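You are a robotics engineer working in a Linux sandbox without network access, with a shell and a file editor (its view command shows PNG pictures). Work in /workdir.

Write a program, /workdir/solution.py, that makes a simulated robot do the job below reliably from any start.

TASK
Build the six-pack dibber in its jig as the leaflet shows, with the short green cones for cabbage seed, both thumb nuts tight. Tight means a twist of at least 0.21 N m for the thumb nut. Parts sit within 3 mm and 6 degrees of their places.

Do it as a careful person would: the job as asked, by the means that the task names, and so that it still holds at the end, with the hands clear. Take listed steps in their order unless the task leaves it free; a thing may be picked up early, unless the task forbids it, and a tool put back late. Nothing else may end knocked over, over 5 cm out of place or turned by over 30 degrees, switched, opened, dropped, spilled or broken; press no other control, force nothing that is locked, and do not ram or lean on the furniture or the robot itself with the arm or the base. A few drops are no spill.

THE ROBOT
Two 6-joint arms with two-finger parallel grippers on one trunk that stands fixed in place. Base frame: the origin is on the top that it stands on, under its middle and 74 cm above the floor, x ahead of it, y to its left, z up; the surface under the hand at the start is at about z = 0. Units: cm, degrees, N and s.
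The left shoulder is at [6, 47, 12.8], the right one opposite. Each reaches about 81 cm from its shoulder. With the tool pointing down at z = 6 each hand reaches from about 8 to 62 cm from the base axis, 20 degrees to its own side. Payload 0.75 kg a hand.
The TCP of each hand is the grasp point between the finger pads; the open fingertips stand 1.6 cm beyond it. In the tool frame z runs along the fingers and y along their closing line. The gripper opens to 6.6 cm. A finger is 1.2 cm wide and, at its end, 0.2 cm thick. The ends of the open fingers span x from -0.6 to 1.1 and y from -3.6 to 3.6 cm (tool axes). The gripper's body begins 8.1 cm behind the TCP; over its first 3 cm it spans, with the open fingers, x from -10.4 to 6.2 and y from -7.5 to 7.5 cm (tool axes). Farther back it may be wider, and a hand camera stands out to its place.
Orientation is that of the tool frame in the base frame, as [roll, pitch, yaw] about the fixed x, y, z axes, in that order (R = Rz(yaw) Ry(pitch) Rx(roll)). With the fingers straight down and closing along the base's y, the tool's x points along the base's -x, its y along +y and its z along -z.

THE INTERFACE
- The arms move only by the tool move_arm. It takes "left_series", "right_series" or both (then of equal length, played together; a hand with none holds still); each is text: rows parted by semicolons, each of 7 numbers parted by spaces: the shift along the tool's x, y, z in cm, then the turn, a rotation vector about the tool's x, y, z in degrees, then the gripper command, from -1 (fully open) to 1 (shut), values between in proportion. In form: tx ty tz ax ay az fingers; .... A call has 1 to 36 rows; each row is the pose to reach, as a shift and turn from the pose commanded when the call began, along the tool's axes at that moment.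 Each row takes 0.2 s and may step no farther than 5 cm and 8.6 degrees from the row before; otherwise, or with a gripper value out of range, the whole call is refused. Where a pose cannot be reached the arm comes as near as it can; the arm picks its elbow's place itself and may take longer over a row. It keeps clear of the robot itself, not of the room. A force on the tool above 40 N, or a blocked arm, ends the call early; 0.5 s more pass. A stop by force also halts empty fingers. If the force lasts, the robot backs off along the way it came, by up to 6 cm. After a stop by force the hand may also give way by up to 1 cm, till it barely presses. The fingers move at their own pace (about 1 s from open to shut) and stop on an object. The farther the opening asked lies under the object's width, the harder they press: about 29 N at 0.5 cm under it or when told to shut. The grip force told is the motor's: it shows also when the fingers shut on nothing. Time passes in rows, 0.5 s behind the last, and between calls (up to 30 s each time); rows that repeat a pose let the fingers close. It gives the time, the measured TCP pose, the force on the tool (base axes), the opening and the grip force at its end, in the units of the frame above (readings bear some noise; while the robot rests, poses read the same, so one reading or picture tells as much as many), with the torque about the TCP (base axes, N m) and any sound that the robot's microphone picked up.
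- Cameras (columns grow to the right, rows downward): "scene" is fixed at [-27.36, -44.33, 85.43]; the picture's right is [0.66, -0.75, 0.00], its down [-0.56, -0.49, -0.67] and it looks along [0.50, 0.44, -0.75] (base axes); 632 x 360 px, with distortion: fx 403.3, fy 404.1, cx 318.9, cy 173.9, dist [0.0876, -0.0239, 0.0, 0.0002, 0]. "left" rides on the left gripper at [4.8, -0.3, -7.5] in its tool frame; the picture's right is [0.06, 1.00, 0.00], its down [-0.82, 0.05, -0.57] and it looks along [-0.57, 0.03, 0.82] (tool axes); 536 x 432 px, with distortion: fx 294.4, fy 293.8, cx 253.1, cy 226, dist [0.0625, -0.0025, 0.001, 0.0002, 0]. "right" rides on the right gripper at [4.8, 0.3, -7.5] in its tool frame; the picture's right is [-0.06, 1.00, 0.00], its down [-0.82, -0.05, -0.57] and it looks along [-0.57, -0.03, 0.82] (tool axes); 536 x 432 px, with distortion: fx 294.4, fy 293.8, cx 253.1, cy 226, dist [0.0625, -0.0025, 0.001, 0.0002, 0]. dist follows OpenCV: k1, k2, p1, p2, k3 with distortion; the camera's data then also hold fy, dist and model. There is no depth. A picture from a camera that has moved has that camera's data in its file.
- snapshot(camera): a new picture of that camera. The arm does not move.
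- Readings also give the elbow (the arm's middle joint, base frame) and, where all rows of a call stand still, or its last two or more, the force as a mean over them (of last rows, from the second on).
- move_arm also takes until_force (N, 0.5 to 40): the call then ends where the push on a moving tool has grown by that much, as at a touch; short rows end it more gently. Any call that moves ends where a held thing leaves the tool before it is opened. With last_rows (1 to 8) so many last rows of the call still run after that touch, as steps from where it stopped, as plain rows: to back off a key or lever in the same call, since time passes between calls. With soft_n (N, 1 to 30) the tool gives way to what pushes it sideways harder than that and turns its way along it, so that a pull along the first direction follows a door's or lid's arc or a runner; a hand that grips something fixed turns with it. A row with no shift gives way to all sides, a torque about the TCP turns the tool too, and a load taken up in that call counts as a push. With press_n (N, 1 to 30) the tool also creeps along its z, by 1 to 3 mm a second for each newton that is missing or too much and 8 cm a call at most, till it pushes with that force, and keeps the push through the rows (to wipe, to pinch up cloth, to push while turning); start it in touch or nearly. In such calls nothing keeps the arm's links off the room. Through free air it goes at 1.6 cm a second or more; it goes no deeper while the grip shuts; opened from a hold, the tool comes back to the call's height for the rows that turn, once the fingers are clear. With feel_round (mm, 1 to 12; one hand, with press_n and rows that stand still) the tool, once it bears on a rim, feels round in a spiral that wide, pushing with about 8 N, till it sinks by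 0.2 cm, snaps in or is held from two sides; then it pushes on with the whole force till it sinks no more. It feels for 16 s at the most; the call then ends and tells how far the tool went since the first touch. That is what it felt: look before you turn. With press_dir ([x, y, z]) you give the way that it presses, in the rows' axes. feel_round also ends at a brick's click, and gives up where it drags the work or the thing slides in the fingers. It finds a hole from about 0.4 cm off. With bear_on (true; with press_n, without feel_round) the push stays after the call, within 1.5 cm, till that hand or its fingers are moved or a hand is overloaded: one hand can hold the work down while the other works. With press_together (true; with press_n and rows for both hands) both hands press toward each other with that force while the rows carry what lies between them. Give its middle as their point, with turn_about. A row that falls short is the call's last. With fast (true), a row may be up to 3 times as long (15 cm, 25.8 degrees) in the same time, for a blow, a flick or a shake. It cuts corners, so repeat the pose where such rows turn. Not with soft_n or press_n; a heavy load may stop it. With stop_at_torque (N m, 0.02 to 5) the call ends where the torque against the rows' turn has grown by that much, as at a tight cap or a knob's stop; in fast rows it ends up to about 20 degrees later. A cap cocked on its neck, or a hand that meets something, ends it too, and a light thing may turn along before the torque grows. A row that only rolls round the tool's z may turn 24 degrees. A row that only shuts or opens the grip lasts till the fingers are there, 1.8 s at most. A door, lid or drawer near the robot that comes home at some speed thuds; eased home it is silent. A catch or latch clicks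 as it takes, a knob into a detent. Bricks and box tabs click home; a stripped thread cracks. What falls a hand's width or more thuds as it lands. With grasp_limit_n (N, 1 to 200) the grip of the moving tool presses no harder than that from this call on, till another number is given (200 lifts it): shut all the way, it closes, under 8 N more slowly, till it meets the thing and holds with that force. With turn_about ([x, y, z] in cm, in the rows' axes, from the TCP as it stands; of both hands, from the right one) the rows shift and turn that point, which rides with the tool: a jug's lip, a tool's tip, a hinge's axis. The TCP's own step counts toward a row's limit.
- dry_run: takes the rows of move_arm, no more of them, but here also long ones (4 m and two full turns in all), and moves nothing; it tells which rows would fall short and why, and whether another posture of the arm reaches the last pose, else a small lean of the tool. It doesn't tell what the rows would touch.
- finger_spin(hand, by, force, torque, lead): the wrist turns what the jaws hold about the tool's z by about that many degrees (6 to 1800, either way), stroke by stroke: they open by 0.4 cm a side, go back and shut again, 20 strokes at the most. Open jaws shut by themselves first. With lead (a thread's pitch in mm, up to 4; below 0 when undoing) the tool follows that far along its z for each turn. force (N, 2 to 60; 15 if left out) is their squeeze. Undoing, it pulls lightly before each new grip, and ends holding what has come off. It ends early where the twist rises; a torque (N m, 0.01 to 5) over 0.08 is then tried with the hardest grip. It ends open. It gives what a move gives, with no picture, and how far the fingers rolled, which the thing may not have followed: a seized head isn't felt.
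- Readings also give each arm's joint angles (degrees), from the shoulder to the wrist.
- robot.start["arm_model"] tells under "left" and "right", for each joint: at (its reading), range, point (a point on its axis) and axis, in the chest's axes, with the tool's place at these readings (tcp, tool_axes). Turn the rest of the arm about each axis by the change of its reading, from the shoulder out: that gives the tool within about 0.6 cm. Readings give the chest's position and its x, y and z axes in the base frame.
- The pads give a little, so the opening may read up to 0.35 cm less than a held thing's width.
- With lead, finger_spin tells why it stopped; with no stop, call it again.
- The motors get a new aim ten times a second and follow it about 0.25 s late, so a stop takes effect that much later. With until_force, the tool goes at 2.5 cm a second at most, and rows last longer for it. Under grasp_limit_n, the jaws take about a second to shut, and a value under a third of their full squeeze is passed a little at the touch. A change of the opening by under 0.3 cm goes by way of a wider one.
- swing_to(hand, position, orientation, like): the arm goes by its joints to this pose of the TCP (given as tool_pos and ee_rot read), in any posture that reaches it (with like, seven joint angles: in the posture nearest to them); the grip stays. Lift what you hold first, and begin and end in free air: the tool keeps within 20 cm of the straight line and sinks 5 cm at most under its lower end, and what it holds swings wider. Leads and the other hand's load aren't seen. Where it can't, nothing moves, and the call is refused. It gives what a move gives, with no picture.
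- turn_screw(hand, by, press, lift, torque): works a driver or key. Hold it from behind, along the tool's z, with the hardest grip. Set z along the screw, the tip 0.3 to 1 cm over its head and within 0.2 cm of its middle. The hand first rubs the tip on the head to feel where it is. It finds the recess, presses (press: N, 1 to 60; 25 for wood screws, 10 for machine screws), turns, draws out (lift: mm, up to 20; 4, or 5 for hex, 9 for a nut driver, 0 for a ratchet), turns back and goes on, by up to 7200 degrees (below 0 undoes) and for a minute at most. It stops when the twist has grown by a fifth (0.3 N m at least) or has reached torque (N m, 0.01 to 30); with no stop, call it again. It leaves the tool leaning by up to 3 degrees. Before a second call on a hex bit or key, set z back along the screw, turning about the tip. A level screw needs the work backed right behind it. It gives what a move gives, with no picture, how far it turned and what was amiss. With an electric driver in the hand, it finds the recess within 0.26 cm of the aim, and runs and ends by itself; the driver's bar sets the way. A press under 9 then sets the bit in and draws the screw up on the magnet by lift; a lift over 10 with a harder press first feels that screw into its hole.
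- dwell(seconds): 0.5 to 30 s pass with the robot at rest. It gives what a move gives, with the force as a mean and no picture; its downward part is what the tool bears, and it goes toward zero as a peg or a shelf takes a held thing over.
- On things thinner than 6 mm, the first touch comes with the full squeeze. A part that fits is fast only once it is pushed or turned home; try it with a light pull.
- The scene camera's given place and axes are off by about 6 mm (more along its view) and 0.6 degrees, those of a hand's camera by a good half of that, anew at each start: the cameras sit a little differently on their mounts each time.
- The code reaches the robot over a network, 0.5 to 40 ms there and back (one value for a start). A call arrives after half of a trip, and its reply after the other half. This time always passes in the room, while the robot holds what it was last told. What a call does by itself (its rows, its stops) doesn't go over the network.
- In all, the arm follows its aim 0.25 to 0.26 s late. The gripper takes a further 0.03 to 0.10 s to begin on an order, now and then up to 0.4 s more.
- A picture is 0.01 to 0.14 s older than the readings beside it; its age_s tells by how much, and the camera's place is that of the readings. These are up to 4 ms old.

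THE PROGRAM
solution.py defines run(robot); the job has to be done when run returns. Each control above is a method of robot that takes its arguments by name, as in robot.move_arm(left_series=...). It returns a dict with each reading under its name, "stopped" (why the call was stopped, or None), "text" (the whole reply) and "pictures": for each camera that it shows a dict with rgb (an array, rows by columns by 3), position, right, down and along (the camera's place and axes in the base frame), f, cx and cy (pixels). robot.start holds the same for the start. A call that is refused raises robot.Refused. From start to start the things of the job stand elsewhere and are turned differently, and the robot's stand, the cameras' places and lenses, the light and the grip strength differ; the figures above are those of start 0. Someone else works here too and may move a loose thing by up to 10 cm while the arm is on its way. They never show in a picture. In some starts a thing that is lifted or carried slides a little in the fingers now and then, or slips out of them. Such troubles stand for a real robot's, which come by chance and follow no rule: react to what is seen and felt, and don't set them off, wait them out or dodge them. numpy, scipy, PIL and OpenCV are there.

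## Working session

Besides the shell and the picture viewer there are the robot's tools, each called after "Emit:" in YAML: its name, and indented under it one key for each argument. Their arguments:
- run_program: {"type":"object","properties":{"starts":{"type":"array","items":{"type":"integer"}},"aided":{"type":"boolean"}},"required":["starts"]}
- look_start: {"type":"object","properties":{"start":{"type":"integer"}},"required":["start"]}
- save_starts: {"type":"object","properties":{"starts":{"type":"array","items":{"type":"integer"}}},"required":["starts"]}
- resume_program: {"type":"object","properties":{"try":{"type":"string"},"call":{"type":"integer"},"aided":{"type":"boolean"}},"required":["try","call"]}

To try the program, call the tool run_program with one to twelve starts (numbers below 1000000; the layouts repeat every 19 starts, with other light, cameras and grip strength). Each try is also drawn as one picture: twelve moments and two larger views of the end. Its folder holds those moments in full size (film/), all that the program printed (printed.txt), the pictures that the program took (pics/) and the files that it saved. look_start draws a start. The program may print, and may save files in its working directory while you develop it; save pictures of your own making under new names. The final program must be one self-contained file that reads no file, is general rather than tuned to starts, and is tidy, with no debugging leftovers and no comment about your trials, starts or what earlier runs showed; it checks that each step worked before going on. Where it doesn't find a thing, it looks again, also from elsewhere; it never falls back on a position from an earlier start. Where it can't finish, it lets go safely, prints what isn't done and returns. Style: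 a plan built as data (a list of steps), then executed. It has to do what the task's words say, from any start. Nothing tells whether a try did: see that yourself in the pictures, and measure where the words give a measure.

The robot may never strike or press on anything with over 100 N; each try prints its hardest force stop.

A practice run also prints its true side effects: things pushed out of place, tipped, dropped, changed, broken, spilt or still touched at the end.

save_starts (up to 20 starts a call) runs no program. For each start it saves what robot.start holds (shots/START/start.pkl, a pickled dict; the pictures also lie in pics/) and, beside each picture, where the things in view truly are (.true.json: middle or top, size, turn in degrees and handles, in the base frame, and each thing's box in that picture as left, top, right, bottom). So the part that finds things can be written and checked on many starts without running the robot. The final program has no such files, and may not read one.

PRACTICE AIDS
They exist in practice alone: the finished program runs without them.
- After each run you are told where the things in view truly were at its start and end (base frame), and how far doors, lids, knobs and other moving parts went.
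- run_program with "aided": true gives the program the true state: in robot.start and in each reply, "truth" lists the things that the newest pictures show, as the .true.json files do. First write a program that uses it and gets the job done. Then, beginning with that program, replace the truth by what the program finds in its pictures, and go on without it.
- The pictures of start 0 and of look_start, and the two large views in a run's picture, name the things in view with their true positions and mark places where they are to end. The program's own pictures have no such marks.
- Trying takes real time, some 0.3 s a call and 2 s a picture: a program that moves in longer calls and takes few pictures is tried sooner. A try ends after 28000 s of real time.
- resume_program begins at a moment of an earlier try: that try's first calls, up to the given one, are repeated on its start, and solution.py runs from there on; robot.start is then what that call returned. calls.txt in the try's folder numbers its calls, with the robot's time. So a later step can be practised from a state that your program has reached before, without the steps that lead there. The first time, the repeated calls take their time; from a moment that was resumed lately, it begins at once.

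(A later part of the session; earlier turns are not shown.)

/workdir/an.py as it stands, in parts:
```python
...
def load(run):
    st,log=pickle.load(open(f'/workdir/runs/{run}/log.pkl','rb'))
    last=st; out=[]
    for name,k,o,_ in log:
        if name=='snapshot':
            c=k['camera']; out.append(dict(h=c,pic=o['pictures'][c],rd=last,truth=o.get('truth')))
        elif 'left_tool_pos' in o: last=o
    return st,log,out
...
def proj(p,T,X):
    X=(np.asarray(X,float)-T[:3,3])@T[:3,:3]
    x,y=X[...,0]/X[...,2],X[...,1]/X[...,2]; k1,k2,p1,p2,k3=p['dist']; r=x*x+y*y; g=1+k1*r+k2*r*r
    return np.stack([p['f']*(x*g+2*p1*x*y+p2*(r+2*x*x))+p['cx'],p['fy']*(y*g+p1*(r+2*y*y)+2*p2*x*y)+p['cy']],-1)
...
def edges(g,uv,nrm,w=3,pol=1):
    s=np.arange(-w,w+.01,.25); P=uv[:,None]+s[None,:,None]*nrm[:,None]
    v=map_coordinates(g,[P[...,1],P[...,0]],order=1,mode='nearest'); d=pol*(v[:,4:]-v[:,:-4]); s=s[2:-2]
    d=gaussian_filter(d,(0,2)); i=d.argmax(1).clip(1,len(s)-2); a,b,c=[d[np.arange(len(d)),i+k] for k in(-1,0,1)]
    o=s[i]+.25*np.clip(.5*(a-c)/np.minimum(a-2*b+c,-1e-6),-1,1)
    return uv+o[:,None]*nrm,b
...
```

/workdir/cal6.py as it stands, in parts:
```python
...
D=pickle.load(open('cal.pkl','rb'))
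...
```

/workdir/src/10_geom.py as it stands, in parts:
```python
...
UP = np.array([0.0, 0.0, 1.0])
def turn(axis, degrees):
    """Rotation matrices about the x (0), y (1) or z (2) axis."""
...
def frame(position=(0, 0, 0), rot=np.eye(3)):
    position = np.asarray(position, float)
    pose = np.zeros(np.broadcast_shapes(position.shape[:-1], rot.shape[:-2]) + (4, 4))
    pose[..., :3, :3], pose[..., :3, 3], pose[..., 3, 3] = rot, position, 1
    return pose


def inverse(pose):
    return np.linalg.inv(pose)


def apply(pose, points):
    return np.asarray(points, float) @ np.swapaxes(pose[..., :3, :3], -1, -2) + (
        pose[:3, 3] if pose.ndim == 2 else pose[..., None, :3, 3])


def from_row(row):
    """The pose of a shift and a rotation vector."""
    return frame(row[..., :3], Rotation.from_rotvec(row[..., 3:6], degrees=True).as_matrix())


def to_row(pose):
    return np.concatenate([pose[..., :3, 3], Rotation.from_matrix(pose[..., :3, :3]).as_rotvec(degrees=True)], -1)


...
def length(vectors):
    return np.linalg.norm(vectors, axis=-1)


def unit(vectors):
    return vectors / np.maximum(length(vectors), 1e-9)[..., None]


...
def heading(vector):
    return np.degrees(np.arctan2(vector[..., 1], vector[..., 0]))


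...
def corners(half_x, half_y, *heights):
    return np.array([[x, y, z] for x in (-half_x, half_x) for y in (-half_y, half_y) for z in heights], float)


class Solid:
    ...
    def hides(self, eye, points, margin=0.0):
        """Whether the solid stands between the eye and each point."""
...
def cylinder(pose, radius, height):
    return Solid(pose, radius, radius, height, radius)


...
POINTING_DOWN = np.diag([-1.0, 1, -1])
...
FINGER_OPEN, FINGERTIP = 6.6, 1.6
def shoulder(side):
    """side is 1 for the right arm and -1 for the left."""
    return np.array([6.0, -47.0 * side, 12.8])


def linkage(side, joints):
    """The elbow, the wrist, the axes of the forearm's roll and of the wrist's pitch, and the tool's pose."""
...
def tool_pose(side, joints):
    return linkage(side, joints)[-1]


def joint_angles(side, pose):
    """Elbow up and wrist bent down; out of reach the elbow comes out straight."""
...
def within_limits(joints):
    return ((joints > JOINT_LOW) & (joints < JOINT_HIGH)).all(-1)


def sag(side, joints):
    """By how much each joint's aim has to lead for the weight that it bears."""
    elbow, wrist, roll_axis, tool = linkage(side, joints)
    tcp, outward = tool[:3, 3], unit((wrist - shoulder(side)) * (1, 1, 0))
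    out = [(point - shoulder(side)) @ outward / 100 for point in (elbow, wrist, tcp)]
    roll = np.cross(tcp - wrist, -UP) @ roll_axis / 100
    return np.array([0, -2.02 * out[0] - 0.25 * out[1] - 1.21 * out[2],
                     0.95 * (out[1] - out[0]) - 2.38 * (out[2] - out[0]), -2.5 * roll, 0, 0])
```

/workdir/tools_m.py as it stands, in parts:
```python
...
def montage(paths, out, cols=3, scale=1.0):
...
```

```bash
cd /workdir && cat cal5.py && cat cal6.py && cat g2.py tools_m.py fing.py
```

```text
from an import *
exec(open('kin.py').read())
from multiprocessing import Pool
def pmodel(hs=4.1,hr=.74):
    M=np.array([[x*hs/2,y*hs,0] for x in(-1,1) for y in(-1,0,1)],float)
    a=np.linspace(0,2*np.pi,20,endpoint=False); U=np.c_[np.cos(a),np.sin(a),0*a]
    P=[(M[:,None]+hr*U).reshape(-1,3)]; N=[np.tile(U,(6,1))]; kind=[np.zeros(120)]
    s=np.linspace(-1,1,21)
    for sg in(-1,1):
        P.append(np.c_[3.8*s,0*s+9*sg,0*s]); N.append(np.tile([0,-sg,0],(21,1))); kind.append(s*0+1)
        P.append(np.c_[0*s+4.25*sg,8.5*s,0*s]); N.append(np.tile([-sg,0,0],(21,1))); kind.append(s*0+2)
    return M,np.concatenate(P),np.concatenate(N),np.concatenate(kind).astype(int)
def holes(p,T,C):
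    g=p['rgb'].min(2).astype(np.float32); gs=cv2.GaussianBlur(g,(0,0),.6)
    u=proj(p,T,C).astype(int); top=np.percentile(gs[max(0,u[1]-40):u[1]+40,max(0,u[0]-40):u[0]+40],88)
    m=(gs>.78*top).astype(np.uint8); cs,hi=cv2.findContours(m,cv2.RETR_CCOMP,cv2.CHAIN_APPROX_NONE)
    c=[]
    for k,h in zip(cs,hi[0]):
        if h[3]<0 or len(k)<8: continue
        X=onz(p,T,k[:,0],C[2]); m_=X.mean(0); r=np.linalg.norm(X-m_,axis=1)
        if .55<r.mean()<1.2 and r.std()<.2 and np.linalg.norm(m_-C)<11: c.append(proj(p,T,m_))
    return np.array(c)
def do(run):
    D=[]; st,log,V=load(run); M,P,N,kind=pmodel()
    C=np.array([t['centre'] for t in st['truth'] if t['name']=='dibber plate'][0]); C[2]=5.7
    for v in V:
        p=v['pic']; T=camT(p); c=holes(p,T,C)
        if len(c)!=6: continue
        X=onz(p,T,c,5.7); X=X-X.mean(0); idx=[np.linalg.norm(X-m,axis=1).argmin() for m in M]
        if len(set(idx))<6: continue
        c=c[idx]; T0=T.copy(); T0[:3,3]-=C
        T=T0@se3(least_squares(lambda x:np.r_[(proj(p,T0@se3(x),M)-c).ravel(),x/10],np.zeros(6)).x)
        g=p['rgb'].min(2).astype(np.float32)
        for it in range(3):
            uv=proj(p,T,P); tg=proj(p,T,P+.01*np.cross(N,[0,0,1]))-uv; n=np.c_[tg[:,1],-tg[:,0]]; n/=np.linalg.norm(n,axis=1)[:,None]
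            n*=np.sign(((proj(p,T,P+.01*N)-uv)*n).sum(1))[:,None]
            e,s=edges(g,uv,n,2.5); ok=(s>5)&(uv>3).all(1)&(uv<[532,428]).all(1)
            def f(x): return ((proj(p,T@se3(x),P+N*x[6:][kind][:,None])-e)*n).sum(1)[ok]
            o=least_squares(f,np.zeros(9),loss='cauchy',f_scale=.2); T=T@se3(o.x)
        good=abs(o.fun)<.4
        v.update(run=run,C=C,Tp=T,P=(P+N*o.x[6:][kind][:,None])[ok][good],e=e[ok][good],n=n[ok][good],sz=o.x[6:],T=camT(p)); D.append(v)
    return D
if __name__=='__main__':
    D=sum(Pool(2).map(do,['005_start19','005_start13','005_start8']),[]); print(len(D))
    d=np.array([np.linalg.norm(v['Tp'][:3,3]) for v in D]); S=np.array([v['sz'] for v in D])
    for a,b in((0,25),(25,32),(32,70)): print(a,((d>a)&(d<b)).sum(),np.median(S[(d>a)&(d<b)],0).round(3))
    pickle.dump(D,open('cal.pkl','wb'))
from an import *
exec(open('kin.py').read())
D=pickle.load(open('cal.pkl','rb'))
def grav(h,q):
    F,P,A=fk(h,q,True); ms=[(1,(P[1]+P[2])/2,.8),(2,(P[2]+P[4])/2,.75),(5,P[4]+(F[:3,3]-P[4])*.45-F[:3,0]*.7,.8)]
    return np.array([sum(m*9.81*np.cross(c-P[j],[0,0,-1])@A[j]/100 for k,c,m in ms if k>=j) for j in range(6)])
def fit(run,use):
    G={}
    rec=pickle.load(open(f'runs/{run}/rec.pkl','rb'))
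    for h in('left','right'):
        V=[v for v in D if v['run']==run and v['h']==h]
        X=se3(np.mean([unse3(np.linalg.inv(toolT(v['rd'],h))@v['T']) for v in V],0))
        for v in V:
            v['q']=ik(h,v['T']@np.linalg.inv(X)); v['tau']=grav(h,v['q']); r=[r for r in rec if r[3]['t']==v['rd']['t']][0]; v['dq']=np.tanh((r[2]-r[1])/1)
        G[h]=V,X
    def cams(x):
        for k,(h,(V,X)) in enumerate(G.items()):
            y=x[2+24*k:26+24*k]
            for v in V:
                Tc=fk(h,v['q']+y[:6]+use[0]*y[12:18]*v['tau']+use[1]*y[18:24]*v['dq'])@X@se3(y[6:12]); Tc[:3,3]-=v['C']+[0,0,x[1]]; Tc[:3,3]/=1+x[0]/100
                yield v,Tc
    def f(x):
        r=[((proj(v['pic'],Tc,v['P'][::3])-v['e'][::3])*v['n'][::3]).sum(1)/2 for v,Tc in cams(x)]
        return np.r_[np.concatenate(r),x[2:]/np.tile([3]*6+[.3]*3+[.4]*3+[1]*12,2)]
    o=least_squares(f,np.zeros(50),loss='soft_l1',f_scale=1)
    E=np.array([np.r_[(Tc@np.linalg.inv(v['Tp']))[:3,3],lg((Tc@np.linalg.inv(v['Tp']))[:3,:3])] for v,Tc in cams(o.x)])
    print(run,use,len(E),'px',2*o.fun[:-48].std().round(2),'scale%,dz',o.x[:2],'E',E.std(0))
    for k in range(2): y=o.x[2+24*k:26+24*k]; print('   off',y[:6],'cam',y[6:12],'\n       comp',y[12:18],'back',y[18:]) if use[1] else None
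    return [(v,Tc) for v,Tc in cams(o.x)]
if __name__=='__main__':
  for run in ['005_start19','005_start13','005_start8']:
    for use in((0,0),(1,0),(1,1)): fit(run,use)
from cal6 import *
from tools_m import montage
def rect(p,T,O,U,W,ur,wr,s,step=1,gam=.8):
    u=np.arange(*ur,1/s); w=np.arange(*wr,1/s); A,B=np.meshgrid(u,w)
    uv=proj(p,T,np.array(O)+A[...,None]*np.array(U)+B[...,None]*np.array(W))
    im=cv2.remap(p['rgb'][...,::-1],uv[...,0].astype('f'),uv[...,1].astype('f'),cv2.INTER_CUBIC); im=(255*(im/255.)**gam).astype(np.uint8)
    ov=im.copy()
    for a in np.arange(np.ceil(ur[0]/step)*step,ur[1],step): x=int(round((a-ur[0])*s)); cv2.line(ov,(x,0),(x,3000),(255,0,0),1); cv2.putText(im,'%g'%round(a,2),(x+1,10),0,.38,(0,0,255))
    for a in np.arange(np.ceil(wr[0]/step)*step,wr[1],step): y=int(round((a-wr[0])*s)); cv2.line(ov,(0,y),(3000,y),(255,0,0),1); cv2.putText(im,'%g'%round(a,2),(0,y-1),0,.38,(0,0,255))
    return cv2.addWeighted(im,.75,ov,.25,0)
if __name__=='__main__':
    L=fit('005_start19',(0,0)); st,log,V=load('002_start0')
    from cal5 import pmodel
    M,P,N,kind=pmodel(); ims=[]
    for i in (4,5):
        v=V[i]; p=v['pic']; T=camT(p); T[:3,3]-=[30,-5,5.7]; g=p['rgb'].min(2).astype(np.float32)
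        c=np.array([[189,115],[240,115],[290,115],[196,160],[241,161],[286,161]] if i==4 else [[204,228],[258,229],[312,229],[211,251],[258,252],[304,252]],float)
        T=T@se3(least_squares(lambda x:np.r_[(proj(p,T@se3(x),M)-c).ravel(),x/3],np.zeros(6)).x)
        for it in range(3):
            uv=proj(p,T,P); tg=proj(p,T,P+.01*np.cross(N,[0,0,1]))-uv; n=np.c_[tg[:,1],-tg[:,0]]; n/=np.linalg.norm(n,axis=1)[:,None]
            n*=np.sign(((proj(p,T,P+.01*N)-uv)*n).sum(1))[:,None]
            e,s=edges(g,uv,n,2.5); ok=(s>5)
            T=T@se3(least_squares(lambda x:((proj(p,T@se3(x),P)-e)*n).sum(1)[ok],np.zeros(6),loss='cauchy',f_scale=.2).x)
        T[2,3]+=5.7; print(T[:3,3])
        if i==4: ims+=[rect(p,T,[0,0,1],[0,1,0],[1,0,0],(-14,14),(-9,9),32),rect(p,T,[0,0,5.7],[0,1,0],[1,0,0],(-14,14),(-9,9),32)]
        else: ims+=[rect(p,T,[0,0,0],[0,1,0],[0,0,1],(-14,14),(0,18),32),rect(p,T,[0,0,0],[0,1,0],[0,0,1],(5,10),(12.5,15.7),175,.5)]
    montage(ims,'v/a.png',2)
import cv2, numpy as np, sys
def montage(paths, out, cols=3, scale=1.0):
    ims=[cv2.imread(p) if isinstance(p,str) else p for p in paths]
    ims=[cv2.resize(i,None,fx=scale,fy=scale,interpolation=cv2.INTER_CUBIC) if scale!=1 else i for i in ims]
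    h=max(i.shape[0] for i in ims); w=max(i.shape[1] for i in ims)
    rows=(len(ims)+cols-1)//cols
    M=np.zeros((rows*h,cols*w,3),np.uint8)
    for k,i in enumerate(ims):
        M[(k//cols)*h:(k//cols)*h+i.shape[0],(k%cols)*w:(k%cols)*w+i.shape[1]]=i
    cv2.imwrite(out,M)
from an import *
from tools_m import montage
st,log,V=load('004_start13')
V=[v for v in V if v['h']=='left']
ims=[]
for v in (V[0],V[3]):
    p=v['pic']; T=np.linalg.inv(toolT(v['rd'],'left'))@camT(p)@se3([.23,-.2,.1,.06,.21,.1]); w=v['rd']['left_width']
    im=cv2.resize((255*(p['rgb'][...,::-1]/255.)**.5).astype(np.uint8),None,fx=2,fy=2,interpolation=cv2.INTER_CUBIC)
    for s in(-1,1):
        I=np.array([[.85,0,1.6],[-.25,0,1.6],[-2.5,.4,-5.2],[2.7,.4,-5.2]]); O=np.array([[.85,.2,1.6],[1.6,1.6,-1.2],[2.7,2.7,-5.2]])
        for L in(I,O):
            u=proj(p,T,(L+[0,w/2,0])*[1,s,1]); cv2.polylines(im,[((u*2+.5)*16).astype(np.int32)],0,(0,0,255),1,cv2.LINE_AA,4)
    ims.append(im[200:])
montage(ims,'v/a.png',2,.9)
```

View /workdir/start0/pics/000_scene.png

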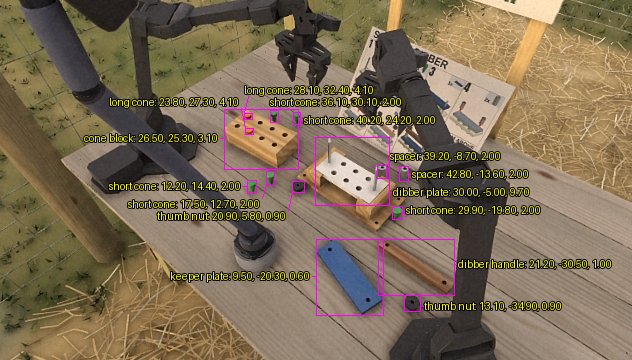

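```bash
cd /workdir && python3 -c "
from tools_m import montage
import glob
montage(['start0/pics/000_left.png','start0/pics/000_right.png'],'v/a.png',2,1.4)
"; ls runs runs/005_start19 | head -40; python3 -c "
import json,glob
for k in range(19):
    T={}
    for f in glob.glob(f'/workdir/shots/{k}/pics/*.true.json'):
        d=json.load(open(f))
        d=d if isinstance(d,list) else d.get('things',d)
        for t in d: T[(t['name'],tuple(t.get('centre',t.get('middle',[]))))]=t
    s=''
    for nm in ['dibber plate','cone block','leaflet','keeper plate','dibber handle','spacer','thumb nut','short cone']:
        s+=' |'+nm.split()[0][:4]+': '+' '.join('(%.0f,%.0f%s)'%(t['centre'][0],t['centre'][1],(',y%.0f'%t['yaw'] if nm in ('cone block','keeper plate','dibber handle') else '')+(',t%.0f'%t['tilt'] if t.get('tilt',0)>5 and nm!='leaflet' else '')) for (n,c),t in T.items() if n==nm)
    print(k,s)
"
```

```text
runs:
002_start0
003_start0
003_start10
003_start13
004_start13
005_start13
005_start19
005_start8
006_start19

runs/005_start19:
calls.txt
film
film.png
log.pkl
pics
printed.txt
rec.pkl
solution.py
0  |dibb: (30,-5) |cone: (26,25,y-84) |leaf:  |keep: (10,-20,y-106) |dibb: (21,-30,y-89) |spac: (43,-14) (39,-9) |thum: (21,6) (13,-35) |shor: (36,30) (40,24) (33,22) (18,13) (12,14) (30,-20)
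1  |dibb: (30,-5) |cone: (28,22,y-90) |leaf:  |keep: (47,-30,y-82) |dibb: (37,-33,y71) |spac: (12,-15) (18,-2) |thum: (39,22) (28,-43) |shor: (38,29) (42,11) (14,13) (36,20,t39) (22,11) (33,-17,t76)
2  |dibb: (30,-10) |cone: (28,17,y-90) |leaf: (58,-10) |keep: (22,-41,y-97) |dibb: (37,-48,y49) |spac: (11,-21) |thum: (19,2) (21,-25) |shor: (38,8) (15,6) (26,4,t51) (34,29) (42,-6) (20,-7)
3  |dibb: (15,-5) |cone: (13,22,y-90) |leaf: (40,-1) |keep: (36,-37,y-40) |dibb: (13,-32,y-59) |spac: (-7,-8) (2,-13) |thum: (25,-20) (25,4) |shor: (3,22) (25,16) (-1,16) (6,33) (25,-6) (4,8)
4  |dibb: (40,-5) |cone: (40,21,y-72) |leaf:  |keep: (13,-17,y-95) |dibb: (30,-40,y131) |spac: (62,-30) (34,-24) |thum: (51,-2) (27,-7) |shor: (40,36) (35,14) (35,38) (23,22) (51,-9) (51,3)
5  |dibb: (40,-5) |cone: (38,22,y-90) |leaf:  |keep: (12,-22,y-35) |dibb: (48,-39,y-179) |spac: (26,-9) (50,-31) |thum: (23,2) (31,2) |shor: (26,3) (41,37) (36,36) (45,22) (25,-1) (43,10)
6  |dibb: (30,5) |cone: (28,32,y-90) |leaf: (57,4) |keep: (13,-28,y111) |dibb: (12,-13,y15) |spac: (40,17) (23,-27) |thum: (16,36) (10,7) |shor: (21,33) (38,36) (10,11) (36,19) (17,25) (42,4)
7  |dibb: (30,-5) |cone: (28,22,y-90) |leaf: (60,-3) |keep: (17,-29,y-59) |dibb: (29,-33,y-98) |spac: (47,-27) (60,-30) |thum: (46,-7) (47,-21) |shor: (38,28) (22,-7) (21,26) (18,8) (39,18)
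8  |dibb: (25,0) |cone: (28,29,y-81) |leaf: (53,2) |keep: (18,-26,y-85) |dibb: (35,-12,y96) |spac: (31,-35) (27,-18) |thum: (32,-27) (8,-20) |shor: (14,29) (32,12,t51) (36,10) (21,14) (32,18) (22,-12,t76)
9  |dibb: (40,-5) |cone: (38,24,y-88) |leaf: (65,-12) |keep: (22,-16,y128) |dibb: (29,-41,y-163) |spac: (40,-32) |thum: (50,-20) (43,-23) |shor: (35,10) (48,29) (51,18) (26,13) (28,24) (36,35)
10  |dibb: (35,-10) |cone: (38,17,y-67) |leaf:  |keep: (23,-34,y156) |dibb: (44,-29,y-99) |spac: (46,-14) (20,-13) |thum: (13,-9) (27,-48) |shor: (22,28) (28,33) (35,8) (46,15) (19,16) (25,18)
11  |dibb: (35,-10) |cone: (33,17,y-90) |leaf:  |keep: (45,-35,y90) |dibb: (31,-37,y-104) |spac: (14,-18) (43,-7) |thum: (45,9) (6,-29) |shor: (42,26) (46,-3) (24,-24,t76) (43,19) (20,19) (24,15)
12  |dibb: (40,-5) |cone: (37,23,y-92) |leaf:  |keep: (32,-30,y82) |dibb: (40,-35,y-91) |spac: (53,-7) (14,-24) |thum: (49,19) (24,-11) |shor: (32,34) (50,21) (28,12) (32,-4) (30,21) (47,12)
13  |dibb: (40,5) |cone: (38,32,y-90) |leaf:  |keep: (30,-26,y-85) |dibb: (56,-31,y-173) |spac: (18,-23) (50,-4) |thum: (15,-2) (50,10) |shor: (52,25) (38,44) (50,14) (32,0) (28,28) (26,40)
14  |dibb: (25,-5) |cone: (23,22,y-90) |leaf: (53,1) |keep: (12,-31,y51) |dibb: (28,-31,y79) |spac: (34,-23) (46,-28) |thum: (5,-11) (36,-16) |shor: (30,12) (31,28) (14,14) (17,34) (17,6)
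15  |dibb: (30,5) |cone: (28,32,y-90) |leaf: (58,14) |keep: (47,-30,y122) |dibb: (28,-21,y9) |spac: (22,5) (21,15) |thum: (39,27) (16,-31) |shor: (39,13) (40,36) (19,4) (41,7) (39,20)
16  |dibb: (40,5) |cone: (38,32,y-90) |leaf:  |keep: (24,-24,y42) |dibb: (38,-31,y105) |spac: (41,-16) (53,4) |thum: (51,-13) (19,1) |shor: (25,26) (32,-3) (48,4) (33,2) (46,36) (51,12)
17  |dibb: (40,5) |cone: (38,32,y-90) |leaf:  |keep: (17,-27,y-37) |dibb: (20,-2,y45) |spac: (54,-21) (30,-26) |thum: (30,-18) (50,11) |shor: (30,34) (31,-4) (52,19) (32,5) (22,30) (46,25)
18  |dibb: (40,5) |cone: (36,31,y-88) |leaf:  |keep: (32,-32,y118) |dibb: (46,-32,y112) |spac: (27,3) (16,-4) |thum: (26,9) (30,-12) |shor: (30,28) (51,30) (39,18,t76) (46,30) (38,47) (27,35)
```

View /workdir/v/a.png

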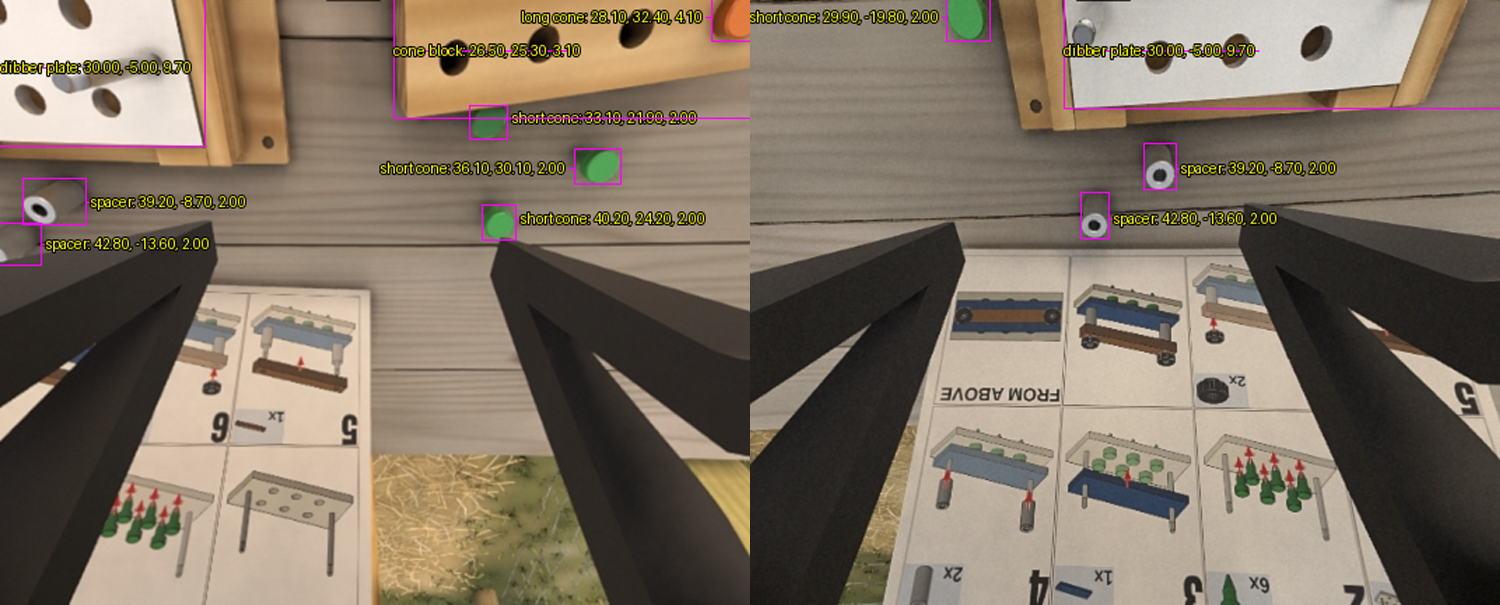

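```bash
cd /workdir && cat > t1.py <<'E'
from cal6 import *
for run in ['005_start19','005_start13','005_start8']:
  for h in ('left','right'):
    W=[];Tb=[]
    for v in D:
        if v['run']!=run or v['h']!=h: continue
        p=v['pic']; T=v['Tp']
        u=proj(p,T,[[0,2,0],[0,-2,0],[3.5,2,0],[-3.5,-2,0]]).round().astype(int)
        W.append(np.r_[np.median(p['rgb'][u[:,1].clip(0,431),u[:,0].clip(0,535)],0),np.median(p['rgb'][:160].reshape(-1,3),0),p['rgb'].mean()])
    W=np.array(W); print(run,h,len(W),'white',W[:,:3].mean(0),'sd',W[:,:3].std(0),'ratio sd',(W[:,0]/W[:,2]).std().round(3),'top med',W[:,3:6].mean(0),W[:,3:6].std(0),'mean',W[:,6].mean().round(),W[:,6].std().round(1),'corr',np.corrcoef(W[:,1],W[:,6])[0,1].round(2))
p=D[0]['pic']; print({k:v for k,v in p.items() if k!='rgb'})
import pickle
rec=pickle.load(open('runs/006_start19/rec.pkl','rb'))
for r in rec[::7]: print(r[0],r[1],r[2])
E
python3 t1.py
```

```text
005_start19 left 12 white [197.67 206.04 208.38] sd [8.86 9.34 9.32] ratio sd 0.001 top med [125.42 121.58 111.75] [6.3  7.02 7.82] mean 101.0 5.4 corr 0.89
005_start19 right 15 white [206.7  220.8  227.03] sd [10.23 10.63 11.01] ratio sd 0.003 top med [126.2  124.73 117.07] [8.26 7.76 8.34] mean 108.0 6.1 corr 0.7
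005_start13 left 15 white [253.7  253.57 251.03] sd [2.68 4.7  7.05] ratio sd 0.021 top med [181.4  165.07 143.2 ] [8.23 7.67 7.47] mean 137.0 7.1 corr 0.72
005_start13 right 17 white [253.85 251.47 243.59] sd [1.88 4.46 7.2 ] ratio sd 0.026 top med [182.41 164.   136.76] [ 7.44  7.18 10.87] mean 132.0 5.9 corr 0.67
005_start8 left 13 white [219.38 218.   211.54] sd [10.38  9.96  9.69] ratio sd 0.005 top med [133.38 121.23 105.92] [8.79 7.98 6.98] mean 103.0 4.7 corr 0.67
005_start8 right 16 white [250.5  243.16 235.47] sd [4.39 6.48 7.07] ratio sd 0.02 top med [155.81 137.06 117.75] [10.73 10.57 10.35] mean 114.0 7.0 corr 0.35
{'position': array([18.42,  9.61, 26.21]), 'right': array([0.84, 0.53, 0.1 ]), 'down': array([ 0.25, -0.55,  0.8 ]), 'along': array([ 0.48, -0.65, -0.59]), 'f': 294.4, 'cx': 253.1, 'cy': 226.0, 'fy': 293.8, 'dist': array([ 0.06, -0.  ,  0.  ,  0.  ,  0.  ]), 'model': 'radial', 'age_s': 0.046}
zero [0. 0. 0. 0. 0. 0.] [-0.06 -0.17 -1.09 -0.03  0.32  0.34]
zero [0. 0. 0. 0. 0. 0.] [-0.1  -0.27 -0.84  0.06  0.22  0.31]
n1h0 [-2.  2. -2. -2. -2. -2.] [-0.07  0.09 -1.44 -0.16 -0.08 -0.35]
n6h0 [ 2. -2.  2.  2.  2.  2.] [ 0.03 -1.79 -0.28  0.21  0.14 -0.06]
n6h0 [-2.  2. -2. -2. -2. -2.] [-0.24 -0.37 -0.83  0.07 -0.22 -0.08]
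n1h5 [ 2. -2.  2.  2.  2.  2.] [-0.14 -1.06 -1.72  0.16  1.15  0.17]
n16h0 [-2.  2. -2. -2. -2. -2.] [-0.18 -0.51 -0.68 -0.07 -0.19 -0.14]
ramp [0.05 0.05 0.05 0.05 0.05 0.05] [ 0.15 -1.69 -0.58  0.12  0.06  0.2 ]
ramp [0.05 0.05 0.05 0.05 0.05 0.05] [ 0.04 -1.22 -0.58  0.05  0.16  0.03]
ramp [0.05 0.05 0.05 0.05 0.05 0.05] [ 0.31 -0.86 -0.66 -0.01  0.22  0.23]
ramp [0.05 0.05 0.05 0.05 0.05 0.05] [ 0.24 -0.57 -0.34 -0.04  0.1   0.11]
uf [-2.  2. -2. -2. -2. -2.] [ 0.16 -0.42 -1.01 -0.31  0.26  0.25]
```

```bash
cd /workdir
python3 - <<'E'
s=open('/workdir/src/10_geom.py').read()
i=s.index('def sag(')
s=s[:i]+'''def sag(side, joints):
    """By how much each joint's aim has to lead for the weight that it bears."""
    elbow, wrist, roll_axis, tool = linkage(side, joints)
    tcp, outward = tool[..., :3, 3], unit((wrist - shoulder(side)) * (1, 1, 0))
    out = [np.sum((point - shoulder(side)) * outward, -1) / 100 for point in (elbow, wrist, tcp)]
    lead = np.zeros(np.shape(joints))
    lead[..., 1] = -2.02 * out[0] - 0.25 * out[1] - 1.21 * out[2]
    lead[..., 2] = 0.95 * (out[1] - out[0]) - 2.38 * (out[2] - out[0])
    lead[..., 3] = -0.025 * np.sum(np.cross(tcp - wrist, -UP) * roll_axis, -1)
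    return lead


def finger_section(z):
    """The span in x, the gap to the gripping plane and the thickness of a finger at a z of the tool."""
    levels = (-8.1, -5.2, -2.3, 0.0, FINGERTIP)
    return [np.interp(z, levels, values) for values in ((-2.5, -2.5, -1.55, -0.8, -0.25), (2.7, 2.7, 1.9, 1.3, 0.85),
                                                        (0.4, 0.4, 0.0, 0.0, 0.0), (2.5, 2.7, 2.1, 1.0, 0.2))]


def hand_spheres(opening):
    """Rows of x, y, z and radius that fill the gripper, in the tool frame."""
    spheres = []
    for z in (1.45, 1.1, 0.65, 0.1, -0.6, -1.5, -2.6, -3.9, -5.2, -6.8):
        back, front, gap, thickness = finger_section(z)
        radius = thickness / 2
        spheres += [(x, sign * (opening / 2 + gap + radius), z, radius)
                    for sign in (-1, 1) for x in np.linspace(back + 0.8 * radius, front - 0.8 * radius, 3)]
    spheres += [(x, y, -9.5, 1.6) for x in (-0.2, 1.0) for y in np.linspace(-6.3, 6.3, 8)]
    spheres += [(5.0, 0, -8.3, 1.15), (3.4, 0, -9.2, 1.2), (-3.8, 0, -12, 2.2)]
    spheres += [(x, y, z, 1.7) for x in (-10.2, -7.4) for y in (-1.4, 1.4) for z in (-11, -12.8)]
    spheres += [(0, 0, z, 3.7) for z in (-12, -15, -18, -21)]
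    return np.array(spheres)


def arm_spheres(side, joints, in_hand):
    """The centres and radii of the spheres in the tool frame, of the forearm and of the upper arm."""
    elbow, wrist, _, tool = linkage(side, joints)
    steps = np.linspace(0, 1, 6)[:, None]
    forearm = wrist[..., None, :] + steps * (elbow - wrist)[..., None, :]
    upper_arm = elbow[..., None, :] + steps[1:3] * (shoulder(side) - elbow)[..., None, :]
    return np.concatenate([apply(tool, in_hand[:, :3]), forearm, upper_arm], -2), np.r_[in_hand[:, 3], [4.5] * 8]
'''
open('/workdir/src/10_geom.py','w').write(s)
E
cat > src/20_view.py <<'E'


# ---------------------------------------------------------------- seeing

Contour = namedtuple("Contour", "points shade hole", defaults=(False,))
Contour.__doc__ = "The convex outline of some points of a thing, whose side of the outline has more of the shade."
Trace = namedtuple("Trace", "view points lines sought")
Trace.__doc__ = "Points of a thing, the lines in a view on which they were seen, and how many were sought."


def camera_pose(picture):
    u, _, v = np.linalg.svd(np.c_[picture["right"], picture["down"], picture["along"]])
    return frame(picture["position"], u @ v)


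def ramp(values, zero, one):
    return np.clip((values - zero) / (one - zero), 0, 1)


SHADES = {
    "light": lambda green, blue, level: 2.5 * level,
    "dark": lambda green, blue, level: -2.5 * level,
    "white": lambda green, blue, level: 3 * (level + blue),
    "paper": lambda green, blue, level: ramp(level, 0.05, 0.2) * ramp(blue, -0.15, -0.08),
    "green": lambda green, blue, level: ramp(green, 0.22, 0.45) * ramp(blue, 0.05, -0.12) * ramp(green + blue, -0.2, 0),
    "blue": lambda green, blue, level: ramp(blue, 0.15, 0.33) * ramp(green, 0.1, 0.25),
    "brown": lambda green, blue, level: ramp(green, -0.06, -0.14) * ramp(level, 0.05, -0.1) * ramp(green, -0.5, -0.4),
    "wood": lambda green, blue, level: ramp(blue, -0.15, -0.3) * ramp(green, 0.05, -0.05),
    "black": lambda green, blue, level: ramp(level, -0.45, -0.75) * ramp(abs(green - 0.07), 0.25, 0.15),
    "grey": lambda green, blue, level: ramp(green + blue, 0.06, 0.16) * ramp(level, -0.25, 0.05) * ramp(green, 0.3, 0.2),
}


class View:
    """An undistorted picture of a hand camera. Its pose follows the arm's calibration."""

    def __init__(self, arm, picture):
        self.arm = arm
        self.reading = joint_angles(arm.side, camera_pose(picture) @ inverse(arm.nominal_mount))
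        self.lens = np.array([[picture["f"], 0, picture["cx"]], [0, picture["fy"], picture["cy"]], [0, 0, 1]])
        self.size = np.array(picture["rgb"].shape[1::-1])
        source = cv2.initUndistortRectifyMap(self.lens, np.array(picture["dist"], float), None, self.lens,
                                             tuple(self.size), cv2.CV_32FC1)
        self.rgb = cv2.remap(picture["rgb"], *source, cv2.INTER_CUBIC)
        self.clear = ((np.dstack(source) > 2) & (np.dstack(source) < self.size - 3)).all(-1).astype(np.uint8)
        for sign in (-1, 1):
            finger = [(x, sign * (arm.opening / 2 + y), z) for z in (-5.2, -2.3, 0, FINGERTIP + 0.15)
                      for back, front, gap, thickness in [finger_section(z)]
                      for x in (back - 0.15, front + 0.15) for y in (gap - 0.15, gap + thickness + 0.1)]
            cv2.fillConvexPoly(self.clear, cv2.convexHull(self.pixels(finger, arm.mount).astype(np.int32)), 0)

    @property
    def camera(self):
        return tool_pose(self.arm.side, self.reading + self.arm.offsets) @ self.arm.mount

    def pixels(self, points, camera):
        seen = apply(inverse(camera), points) @ self.lens.T
        return np.where(seen[..., 2:] > 0.5, seen[..., :2] / np.maximum(seen[..., 2:], 0.5), -1e4)

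    def shows(self, points, camera, solids=()):
        """Whether the points are in the picture, behind neither a finger nor one of the solids."""
        column, row = np.clip(self.pixels(points, camera).round().astype(int), 0, self.size - 1).T
        shown = self.clear[row, column] > 0
        for solid in solids:
            shown[shown] = ~solid.hides(camera[:3, 3], points[shown])
        return shown

    def colours(self, pixels):
        """The colours at a two-dimensional array of pixels."""
        return cv2.remap(self.rgb.astype(np.float32), pixels.astype(np.float32), None, cv2.INTER_CUBIC,
                         borderMode=cv2.BORDER_REPLICATE)

    def shade(self, name, colours):
        """How much the colours have of a shade, judged against the bench's colour."""
        red, green, blue = np.moveaxis(np.log((np.maximum(colours, 0) + 4) / (self.arm.bench_colour + 4)), -1, 0)
        return SHADES[name](green - red, blue - green, (red + green + blue) / 3)

    def trace(self, contours, pose, reach, solids=(), camera=None):
        """Seeks the edges of a thing within so many pixels of where they would be at the pose."""
        camera = self.camera if camera is None else camera
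        steps = np.arange(-reach - 2, reach + 2.01, 0.5)
        points, lines, sought = [np.zeros((0, 3))], [np.zeros((0, 3))], 0
        for contour in contours:
            local, normals = self.outline(contour.points, inverse(pose) @ camera)
            shown = self.shows(apply(pose, local), camera, solids)
            if not shown.any():
                continue
            local, normals = local[shown], normals[shown] * (-1 if contour.hole else 1)
            pixels = self.pixels(apply(pose, local), camera)
            colours = gaussian_filter1d(self.colours(pixels[:, None] + steps[:, None] * normals[:, None]), 1, axis=1)
            shade = self.shade(contour.shade, colours)
            slope = length(colours[:, 5:-3] - colours[:, 3:-5]) / self.arm.bench_colour.mean()
            score = slope * np.clip(2 * (shade[:, :-8] - shade[:, 8:]), 0, 1) / (1 + (steps[4:-4] / reach) ** 2)
            best = score[:, 1:-1].argmax(1) + 1
            before, peak, after = (slope[np.arange(len(best)), best + k] for k in (-1, 0, 1))
            fine = np.clip(0.5 * (before - after) / np.minimum(before - 2 * peak + after, -1e-6), -1.5, 1.5)
            found = score[np.arange(len(best)), best] > 0.02
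            offsets = np.sum(pixels * normals, -1) + steps[best + 4] + 0.5 * fine
            points.append(local[found])
            lines.append(np.c_[normals, -offsets][found] @ self.lens)
            sought += len(local)
        return Trace(self, np.concatenate(points), np.concatenate(lines), sought)

    def outline(self, points, camera):
        """Points along the outline of convex points, with the outward directions in the picture."""
        pixels = self.pixels(points, camera)
        if (pixels == -1e4).any():
            return np.zeros((0, 3)), np.zeros((0, 2))
        hull = cv2.convexHull(pixels.astype(np.float32), returnPoints=False)[:, 0]
        following = np.roll(hull, -1)
        sides = pixels[following] - pixels[hull]
        ends = np.r_[0, np.cumsum(length(sides))]
        count = int(np.clip(ends[-1] / 3, 12, 200))
        side, part = np.divmod(np.interp((np.arange(count) + 0.5) * ends[-1] / count, ends, np.arange(len(ends))), 1)
        side = side.astype(int)
        along = points[hull[side]] + part[:, None] * (points[following[side]] - points[hull[side]])
        return along, unit(sides[side, ::-1] * (1, -1))


def misses(trace, pose, camera):
    """By how many pixels the traced points lie beside their lines."""
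    seen = apply(inverse(camera) @ pose, trace.points)
    return np.sum(seen * trace.lines, -1) / seen[:, 2]


def solve(errors, start, traces, noise):
    """Robust Gauss-Newton; the unknowns are in units of their doubt, and one view counts as 25 edge points."""
    share = np.concatenate([np.full(len(t.points), min(1, 25 / max(len(t.points), 1))) for t in traces])
    x = np.array(start, float)
    for spread in (8 * noise, 4 * noise, 2 * noise, 1.5 * noise, 1.5 * noise):
        error = errors(x)
        slopes = np.array([errors(x + step) - error for step in 1e-4 * np.eye(len(x))]) / 1e-4
        weighted = slopes * share / (noise ** 2 * (1 + (error / spread) ** 2))
        x -= np.linalg.solve(weighted @ slopes.T + np.eye(len(x)), weighted @ error + x)
    return x


def fit(views, contours, guess, doubt, solids=(), reaches=(7, 4, 2, 2)):
    """Moves a thing onto its edges. Returns its pose, the share of its outline that fits, and the traces."""
    cameras, x, pose = [view.camera for view in views], np.zeros(6), guess

    def errors(y):
        moved = guess @ from_row(y * doubt)
        return np.concatenate([misses(trace, moved, camera) for trace, camera in zip(traces, cameras)])

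    for reach in reaches:
        traces = [view.trace(contours, pose, reach, solids, camera) for view, camera in zip(views, cameras)]
        x = solve(errors, x, traces, 0.2 * reach)
        pose = guess @ from_row(x * doubt)
    return pose, np.sum(abs(errors(x)) < 1) / max(sum(trace.sought for trace in traces), 20), traces


class Chart:
    """A level grid over the bench on which views are merged and searched."""

    def __init__(self, low, high, cell=0.25):
        self.cell = cell
        self.grid = np.stack(np.meshgrid(*(np.arange(a, b, cell) for a, b in zip(low, high)), indexing="ij"), -1)

    def merge(self, views, shade, z, solids=()):
        """The mean of a shade over the views at a height, and how well each cell is seen."""
        points = np.dstack([self.grid, np.full(self.grid.shape[:2], z)])
        total, weights = np.zeros(points.shape[:2]), np.zeros(points.shape[:2])
        for view in views:
            camera = view.camera
            shown = view.shows(points.reshape(-1, 3), camera, solids).reshape(weights.shape)
            distance = length(points - camera[:3, 3])
            weight = shown * ((camera[2, 3] - z) / distance) ** 3 * np.minimum(35 / distance, 1.3) ** 2
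            total += weight * view.shade(shade, view.colours(view.pixels(points, camera)))
            weights += weight
        return total / np.maximum(weights, 0.05), weights

    def match(self, image, pattern, radius, yaws):
        """Per cell the best answer to a pattern (a weight for each x and y of a thing), and its yaw."""
        steps = self.cell * np.arange(-round(radius / self.cell), round(radius / self.cell) + 1)
        offsets = np.stack(np.meshgrid(steps, steps, indexing="ij"), -1)
        answers = []
        for yaw in yaws:
            kernel = pattern(*np.moveaxis(offsets @ turn(2, yaw)[:2, :2], -1, 0)).astype(float)
            kernel /= np.where(kernel > 0, kernel[kernel > 0].sum(), max(-kernel[kernel < 0].sum(), 1))
            answers.append(cv2.filter2D(image, cv2.CV_32F, kernel, borderType=cv2.BORDER_CONSTANT))
        return np.max(answers, 0), np.asarray(yaws)[np.argmax(answers, 0)]

    def peaks(self, score, yaw, least, apart, most):
        """The best cells as (score, x, y, yaw)."""
        score, found = score.copy(), []
        while len(found) < most and score.max() > least:
            cell = np.unravel_index(score.argmax(), score.shape)
            found.append((score[cell], *self.grid[cell], yaw[cell]))
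            score[length(self.grid - self.grid[cell]) < apart] = -1
        return found
E
cat > src/30_arm.py <<'E'


# ---------------------------------------------------------------- moving

FRICTION = np.array([0.05, 0.68, 0.43, 0.15, 0.23, 0.15])
TRAVEL_STEP, APPROACH_STEP, FITTING_STEP = 3.0, 1.0, 0.4


class Setback(Exception):
    """A step did not work out; it may be tried again."""


class Arm:
    """One arm in true coordinates: its readings are corrected by the joints' offsets, its aim for sag and friction."""

    def __init__(self, robot, name):
        self.robot, self.name, self.side = robot, name, 1 if name == "right" else -1
        self.offsets, self.slack, self.bias = np.zeros(6), np.zeros(6), np.zeros(6)
        self.asked_opening, self.aim, self.aim_known = FINGER_OPEN, None, False
        self.take(robot.start)
        picture = robot.start["pictures"][name]
        self.mount = self.nominal_mount = inverse(tool_pose(self.side, self.reading)) @ camera_pose(picture)
        self.bench_colour = np.median(picture["rgb"][:150].reshape(-1, 3), 0)
        self.guess_aim()

    @property
    def joints(self):
        return self.reading + self.offsets

    @property
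    def pose(self):
        return tool_pose(self.side, self.joints)

    def take(self, reply):
        rot = Rotation.from_euler("xyz", reply[self.name + "_ee_rot"], degrees=True).as_matrix()
        self.reading = joint_angles(self.side, frame(reply[self.name + "_tool_pos"], rot))
        self.opening = reply[self.name + "_width"]
        return reply

    def guess_aim(self):
        """After a stop or a control that moves by itself, the aim is known only from where the arm is."""
        self.aim, self.aim_known = self.reading + sag(self.side, self.joints) + self.slack + self.bias, False

    def reset_aim(self):
        """In free air: makes the robot's aim the one that is reckoned with here."""
        if not self.aim_known:
            pose = tool_pose(self.side, self.aim)
            angles = Rotation.from_matrix(pose[:3, :3]).as_euler("xyz", degrees=True)
            self.take(self.robot.swing_to(hand=self.name, position=pose[:3, 3].tolist(), orientation=angles.tolist(),
                                          like=np.insert(self.aim, 2, 0).tolist()))
            self.aim_known = True

    def send(self, aims, **options):
        rows = to_row(inverse(tool_pose(self.side, self.aim)) @ tool_pose(self.side, aims))
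        fingers = 1 - 2 * self.asked_opening / FINGER_OPEN
        series = ";".join(" ".join(f"{value:.4f}" for value in (*row, fingers)) for row in rows)
        reply = self.take(self.robot.move_arm(**{self.name + "_series": series}, **options))
        self.aim = aims[-1]
        if reply["stopped"]:
            self.guess_aim()
        return reply

    def follow(self, waypoints, step=TRAVEL_STEP, touching=False, **options):
        """Goes through joint waypoints by at most so many cm a row. Returns why it was stopped, or None."""
        knots = np.vstack([self.joints, waypoints])
        path = np.vstack([knots[:1]] + [np.linspace(a, b, 21)[1:] for a, b in zip(knots, knots[1:])])
        poses = tool_pose(self.side, path)
        moves = to_row(inverse(poses[:-1]) @ poses[1:])
        rows = np.r_[0, np.cumsum(np.maximum(length(moves[:, :3]) / step, length(moves[:, 3:]) / 6.5) + 1e-9)]
        marks = np.linspace(0, rows[-1], int(rows[-1]) + 2)[1:]
        marks = np.r_[marks[:-1], rows[-1] - 0.3 * marks[0], rows[-1], rows[-1]]
        path = np.array([np.interp(marks, rows, joint) for joint in path.T]).T
        aims, previous = [], knots[0]
        for joints, lead in zip(path, sag(self.side, path)):
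            self.slack = np.clip(self.slack + 10 * (joints - previous), -FRICTION, FRICTION)
            aims.append(joints - self.offsets + lead + self.slack + self.bias)
            previous = joints
        if length(to_row(inverse(tool_pose(self.side, self.aim)) @ tool_pose(self.side, aims[0])) / 4.5) > 1:
            aims.insert(0, (self.aim + aims[0]) / 2)
        for part in np.array_split(aims, (len(aims) + 35) // 36):
            stopped = self.send(part, **options)["stopped"]
            if stopped:
                return stopped
        if not touching:
            self.bias += 0.45 * np.clip(path[-1] - self.joints, -1, 1)
        return None

    def line(self, goal, step=APPROACH_STEP, **options):
        """Moves the tool straight to a pose."""
        start = self.pose
        move = to_row(inverse(start) @ goal)
        parts = np.linspace(0, 1, int(length(move[:3]) + length(move[3:]) / 5) + 2)[1:, None]
        return self.follow(joint_angles(self.side, start @ from_row(parts * move)), step, **options)

    def settle(self, goal, tolerance, point=(0, 0, FINGERTIP)):
        """Corrects till a point of the tool is where the goal has it; its height counts half."""
        for _ in range(10):
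            if length((apply(self.pose, point) - apply(goal, point)) * (1, 1, 0.5)) < tolerance:
                return
            if self.line(goal):
                raise Setback("the hand met something")
            tolerance *= 1.08

    def set_fingers(self, opening):
        self.asked_opening = float(np.clip(opening, 0, FINGER_OPEN))
        self.send(np.array([self.aim, self.aim]))

    def look(self):
        return View(self, self.robot.snapshot(camera=self.name)["pictures"][self.name])
E
cat > build.sh <<'E'
#!/bin/bash
# build.sh [dev file]: concatenates src/*.py (+ dev file) into solution.py; lib.py is the same without the dev file
cd /workdir; cat src/*.py > lib.py; cat lib.py $@ > solution.py
E
chmod +x build.sh; cat src/*.py > lib.py
cat > t2.py <<'E'
# survey design
from lib import *
import pickle
st=pickle.load(open('shots/0/start.pkl','rb'))
class R: start=st
arm=Arm(R,'right'); v=View(arm,st['pictures']['right'])
cv2.imwrite('v/a.png',np.where(v.clear[...,None]>0,v.rgb,v.rgb//2+[0,0,100])[...,::-1].astype(np.uint8))
rng=np.random.default_rng(1)
N=30000
P=np.c_[rng.integers(-2,24,N)*2,rng.integers(-24,3,N)*2,rng.integers(12,20,N)*2, rng.integers(-11,13,N)*15, rng.integers(-8,9,N)*5]
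T=frame(P[:,:3],turn(2,P[:,3])@turn(1,P[:,4])@POINTING_DOWN)
q=joint_angles(1,T); ok=within_limits(q)&(q[:,2]>42)&(q[:,2]<150)&(q[:,4]<112)&(q[:,4]>30)&(abs(q[:,5])<155)&(q[:,1]>-70)&(abs(q[:,3])<70)
P,T,q=P[ok],T[ok],q[ok]
c,r=arm_spheres(1,q,hand_spheres(6.6))
low=c[...,2]-r; ok=((low>31)|((c[...,0]+r<24)&(low>21))|(c[...,1]<-42)).all(1)
post=[cylinder(frame(),5,4),cylinder(frame(),4,10),cylinder(frame((0,0,8),turn(1,-14.6)),2.6,55)]
for s in post: ok&=(s.distance(c)-r).min(1)>11
P,T,q=P[ok],T[ok],q[ok]; print(len(P))
G=np.array([[x,y,2.] for x in np.arange(-10,68,2.) for y in np.arange(-52,52.1,2.)])
W=np.where((length(G[:,:2])<72)&(length(G[:,:2])>6)&(length(abs(G[:,:2])-[6,47])>11),1,0)*np.where((G[:,0]>4)&(G[:,0]<56),1,.6)
mir=np.arange(len(G)).reshape(39,-1)[:,::-1].ravel()
Q=[];Dx=[];PL=[]
plates=np.array([[15,-5],[15,5],[25,0],[30,10],[30,-10],[40,5],[40,-5],[45,0]])
for t in T:
    cam=t@arm.mount; d=length(G-cam[:3,3]); w=v.shows(G,cam,post)*((cam[2,3]-2)/d)**3*np.minimum(35/d,1.3)**2
    Q.append(w); Dx.append(heading(cam[:3,3]-G))
    pts=(np.c_[plates,np.full(8,5.7)][:,None]+corners(3,6,0)).reshape(-1,3); dd=length(pts-cam[:3,3])
    PL.append((v.shows(pts,cam)&((cam[2,3]-5.7)/dd>.72)).reshape(8,4).all(1))
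Q=np.array(Q,np.float32); PL=np.array(PL); Dx=np.array(Dx,np.float32)
# directional coverage: seen from each of 4 half planes
dirs=np.array([0,90,180,270]); QD=Q[:,None]*np.clip(.6+np.cos(np.radians(Dx[:,None]-dirs[:,None].astype('f'))),0,1)
QD=QD+QD[:,[0,3,2,1]][:,:,mir]
def val(S,pl): return (W*(1-np.exp(-S/.45))).sum((-1,-2))/4/W.sum()+.12*(1-np.exp(-pl/1.6)).mean(-1)
sel=[]
for k in range(8):
    sel.append(val(QD[sel].sum(0)+QD,PL[sel].sum(0)+PL).argmax())
for it in range(2):
  for k in range(8):
    o=sel[:k]+sel[k+1:]; sel[k]=val(QD[o].sum(0)+QD,PL[o].sum(0)+PL).argmax()
print(val(QD[sel].sum(0),PL[sel].sum(0)),PL[sel].sum(0))
for i in sorted(sel,key=lambda i:q[i,5]): print(P[i],q[i].round(),PL[i].astype(int))
n=((Q[sel]>.12).sum(0)); n=(n+n[mir]).reshape(39,-1)
for row in n[::2]: print(''.join('%x'%min(x,15) for x in row))
E
python3 t2.py
```

```text
5274
0.9338846152909723 [3 3 3 2 3 2 4 2]
[  12  -12   36 -120   40] [  91.  -21.   95.  -20.   72. -149.] [1 1 1 0 0 0 1 0]
[ 46 -30  36 165  20] [  29.   11.   52.  -14.  102. -140.] [0 0 0 0 0 0 0 0]
[ 16 -36  28 150  30] [ 85. -38. 118. -29. 111. -73.] [0 0 0 0 0 0 0 0]
[ 40 -48  26  60  20] [  7.   4.  82. -16. 106. -56.] [0 0 0 0 0 0 0 0]
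[ -2 -22  34  30   5] [104. -14.  83.   5. 112.  76.] [1 0 0 0 0 0 0 0]
[ 42 -20  36 -75  35] [ 22.  18.  46.  36. 107. 111.] [1 0 0 0 1 0 1 1]
[ 36 -12  38 -75  40] [ 34.  14.  50.  38.  98. 121.] [0 1 1 1 1 1 1 0]
[  32  -16   34 -105   40] [ 39. -11.  90.  24.  69. 142.] [0 1 1 1 1 1 1 1]
00000001111112233333222222222222233333221111110000000
00000011112233444333321122222112333344433221111000000
00000022223334444444343300000334344444443332222000000
00011222233344444444578400000487544444444333222211000
00111223445455555577778776667787777555555454432211100
00112234445566557888766789898766788875566554443221100
11133344454466678777777999899977777787666445444333111
123333555544466777888889aaaaa988888777664445555333321
22333244444444688889999bbbcbbb99998888644444444233322
2222224444443357778899aaaaaaaaa9988777533444444222222
33333235555555779888889a99899a98888897755555553233333
12333355555556778899898888888889899887765555555333321
12222455666667776778888888888888887767776666655422221
22332344566667777688788888888888788677776666544323322
22333333344466666666778888888887766666666444333333322
22233333344445556656666666666666665665554444333333222
11133333334445555543565666666656534555554443333333111
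01113333334444533323455656665655432333544443333331110
00001133333322222224445555655554442222222333333110000
00000111111122211234444554445544443211222111111100000
```

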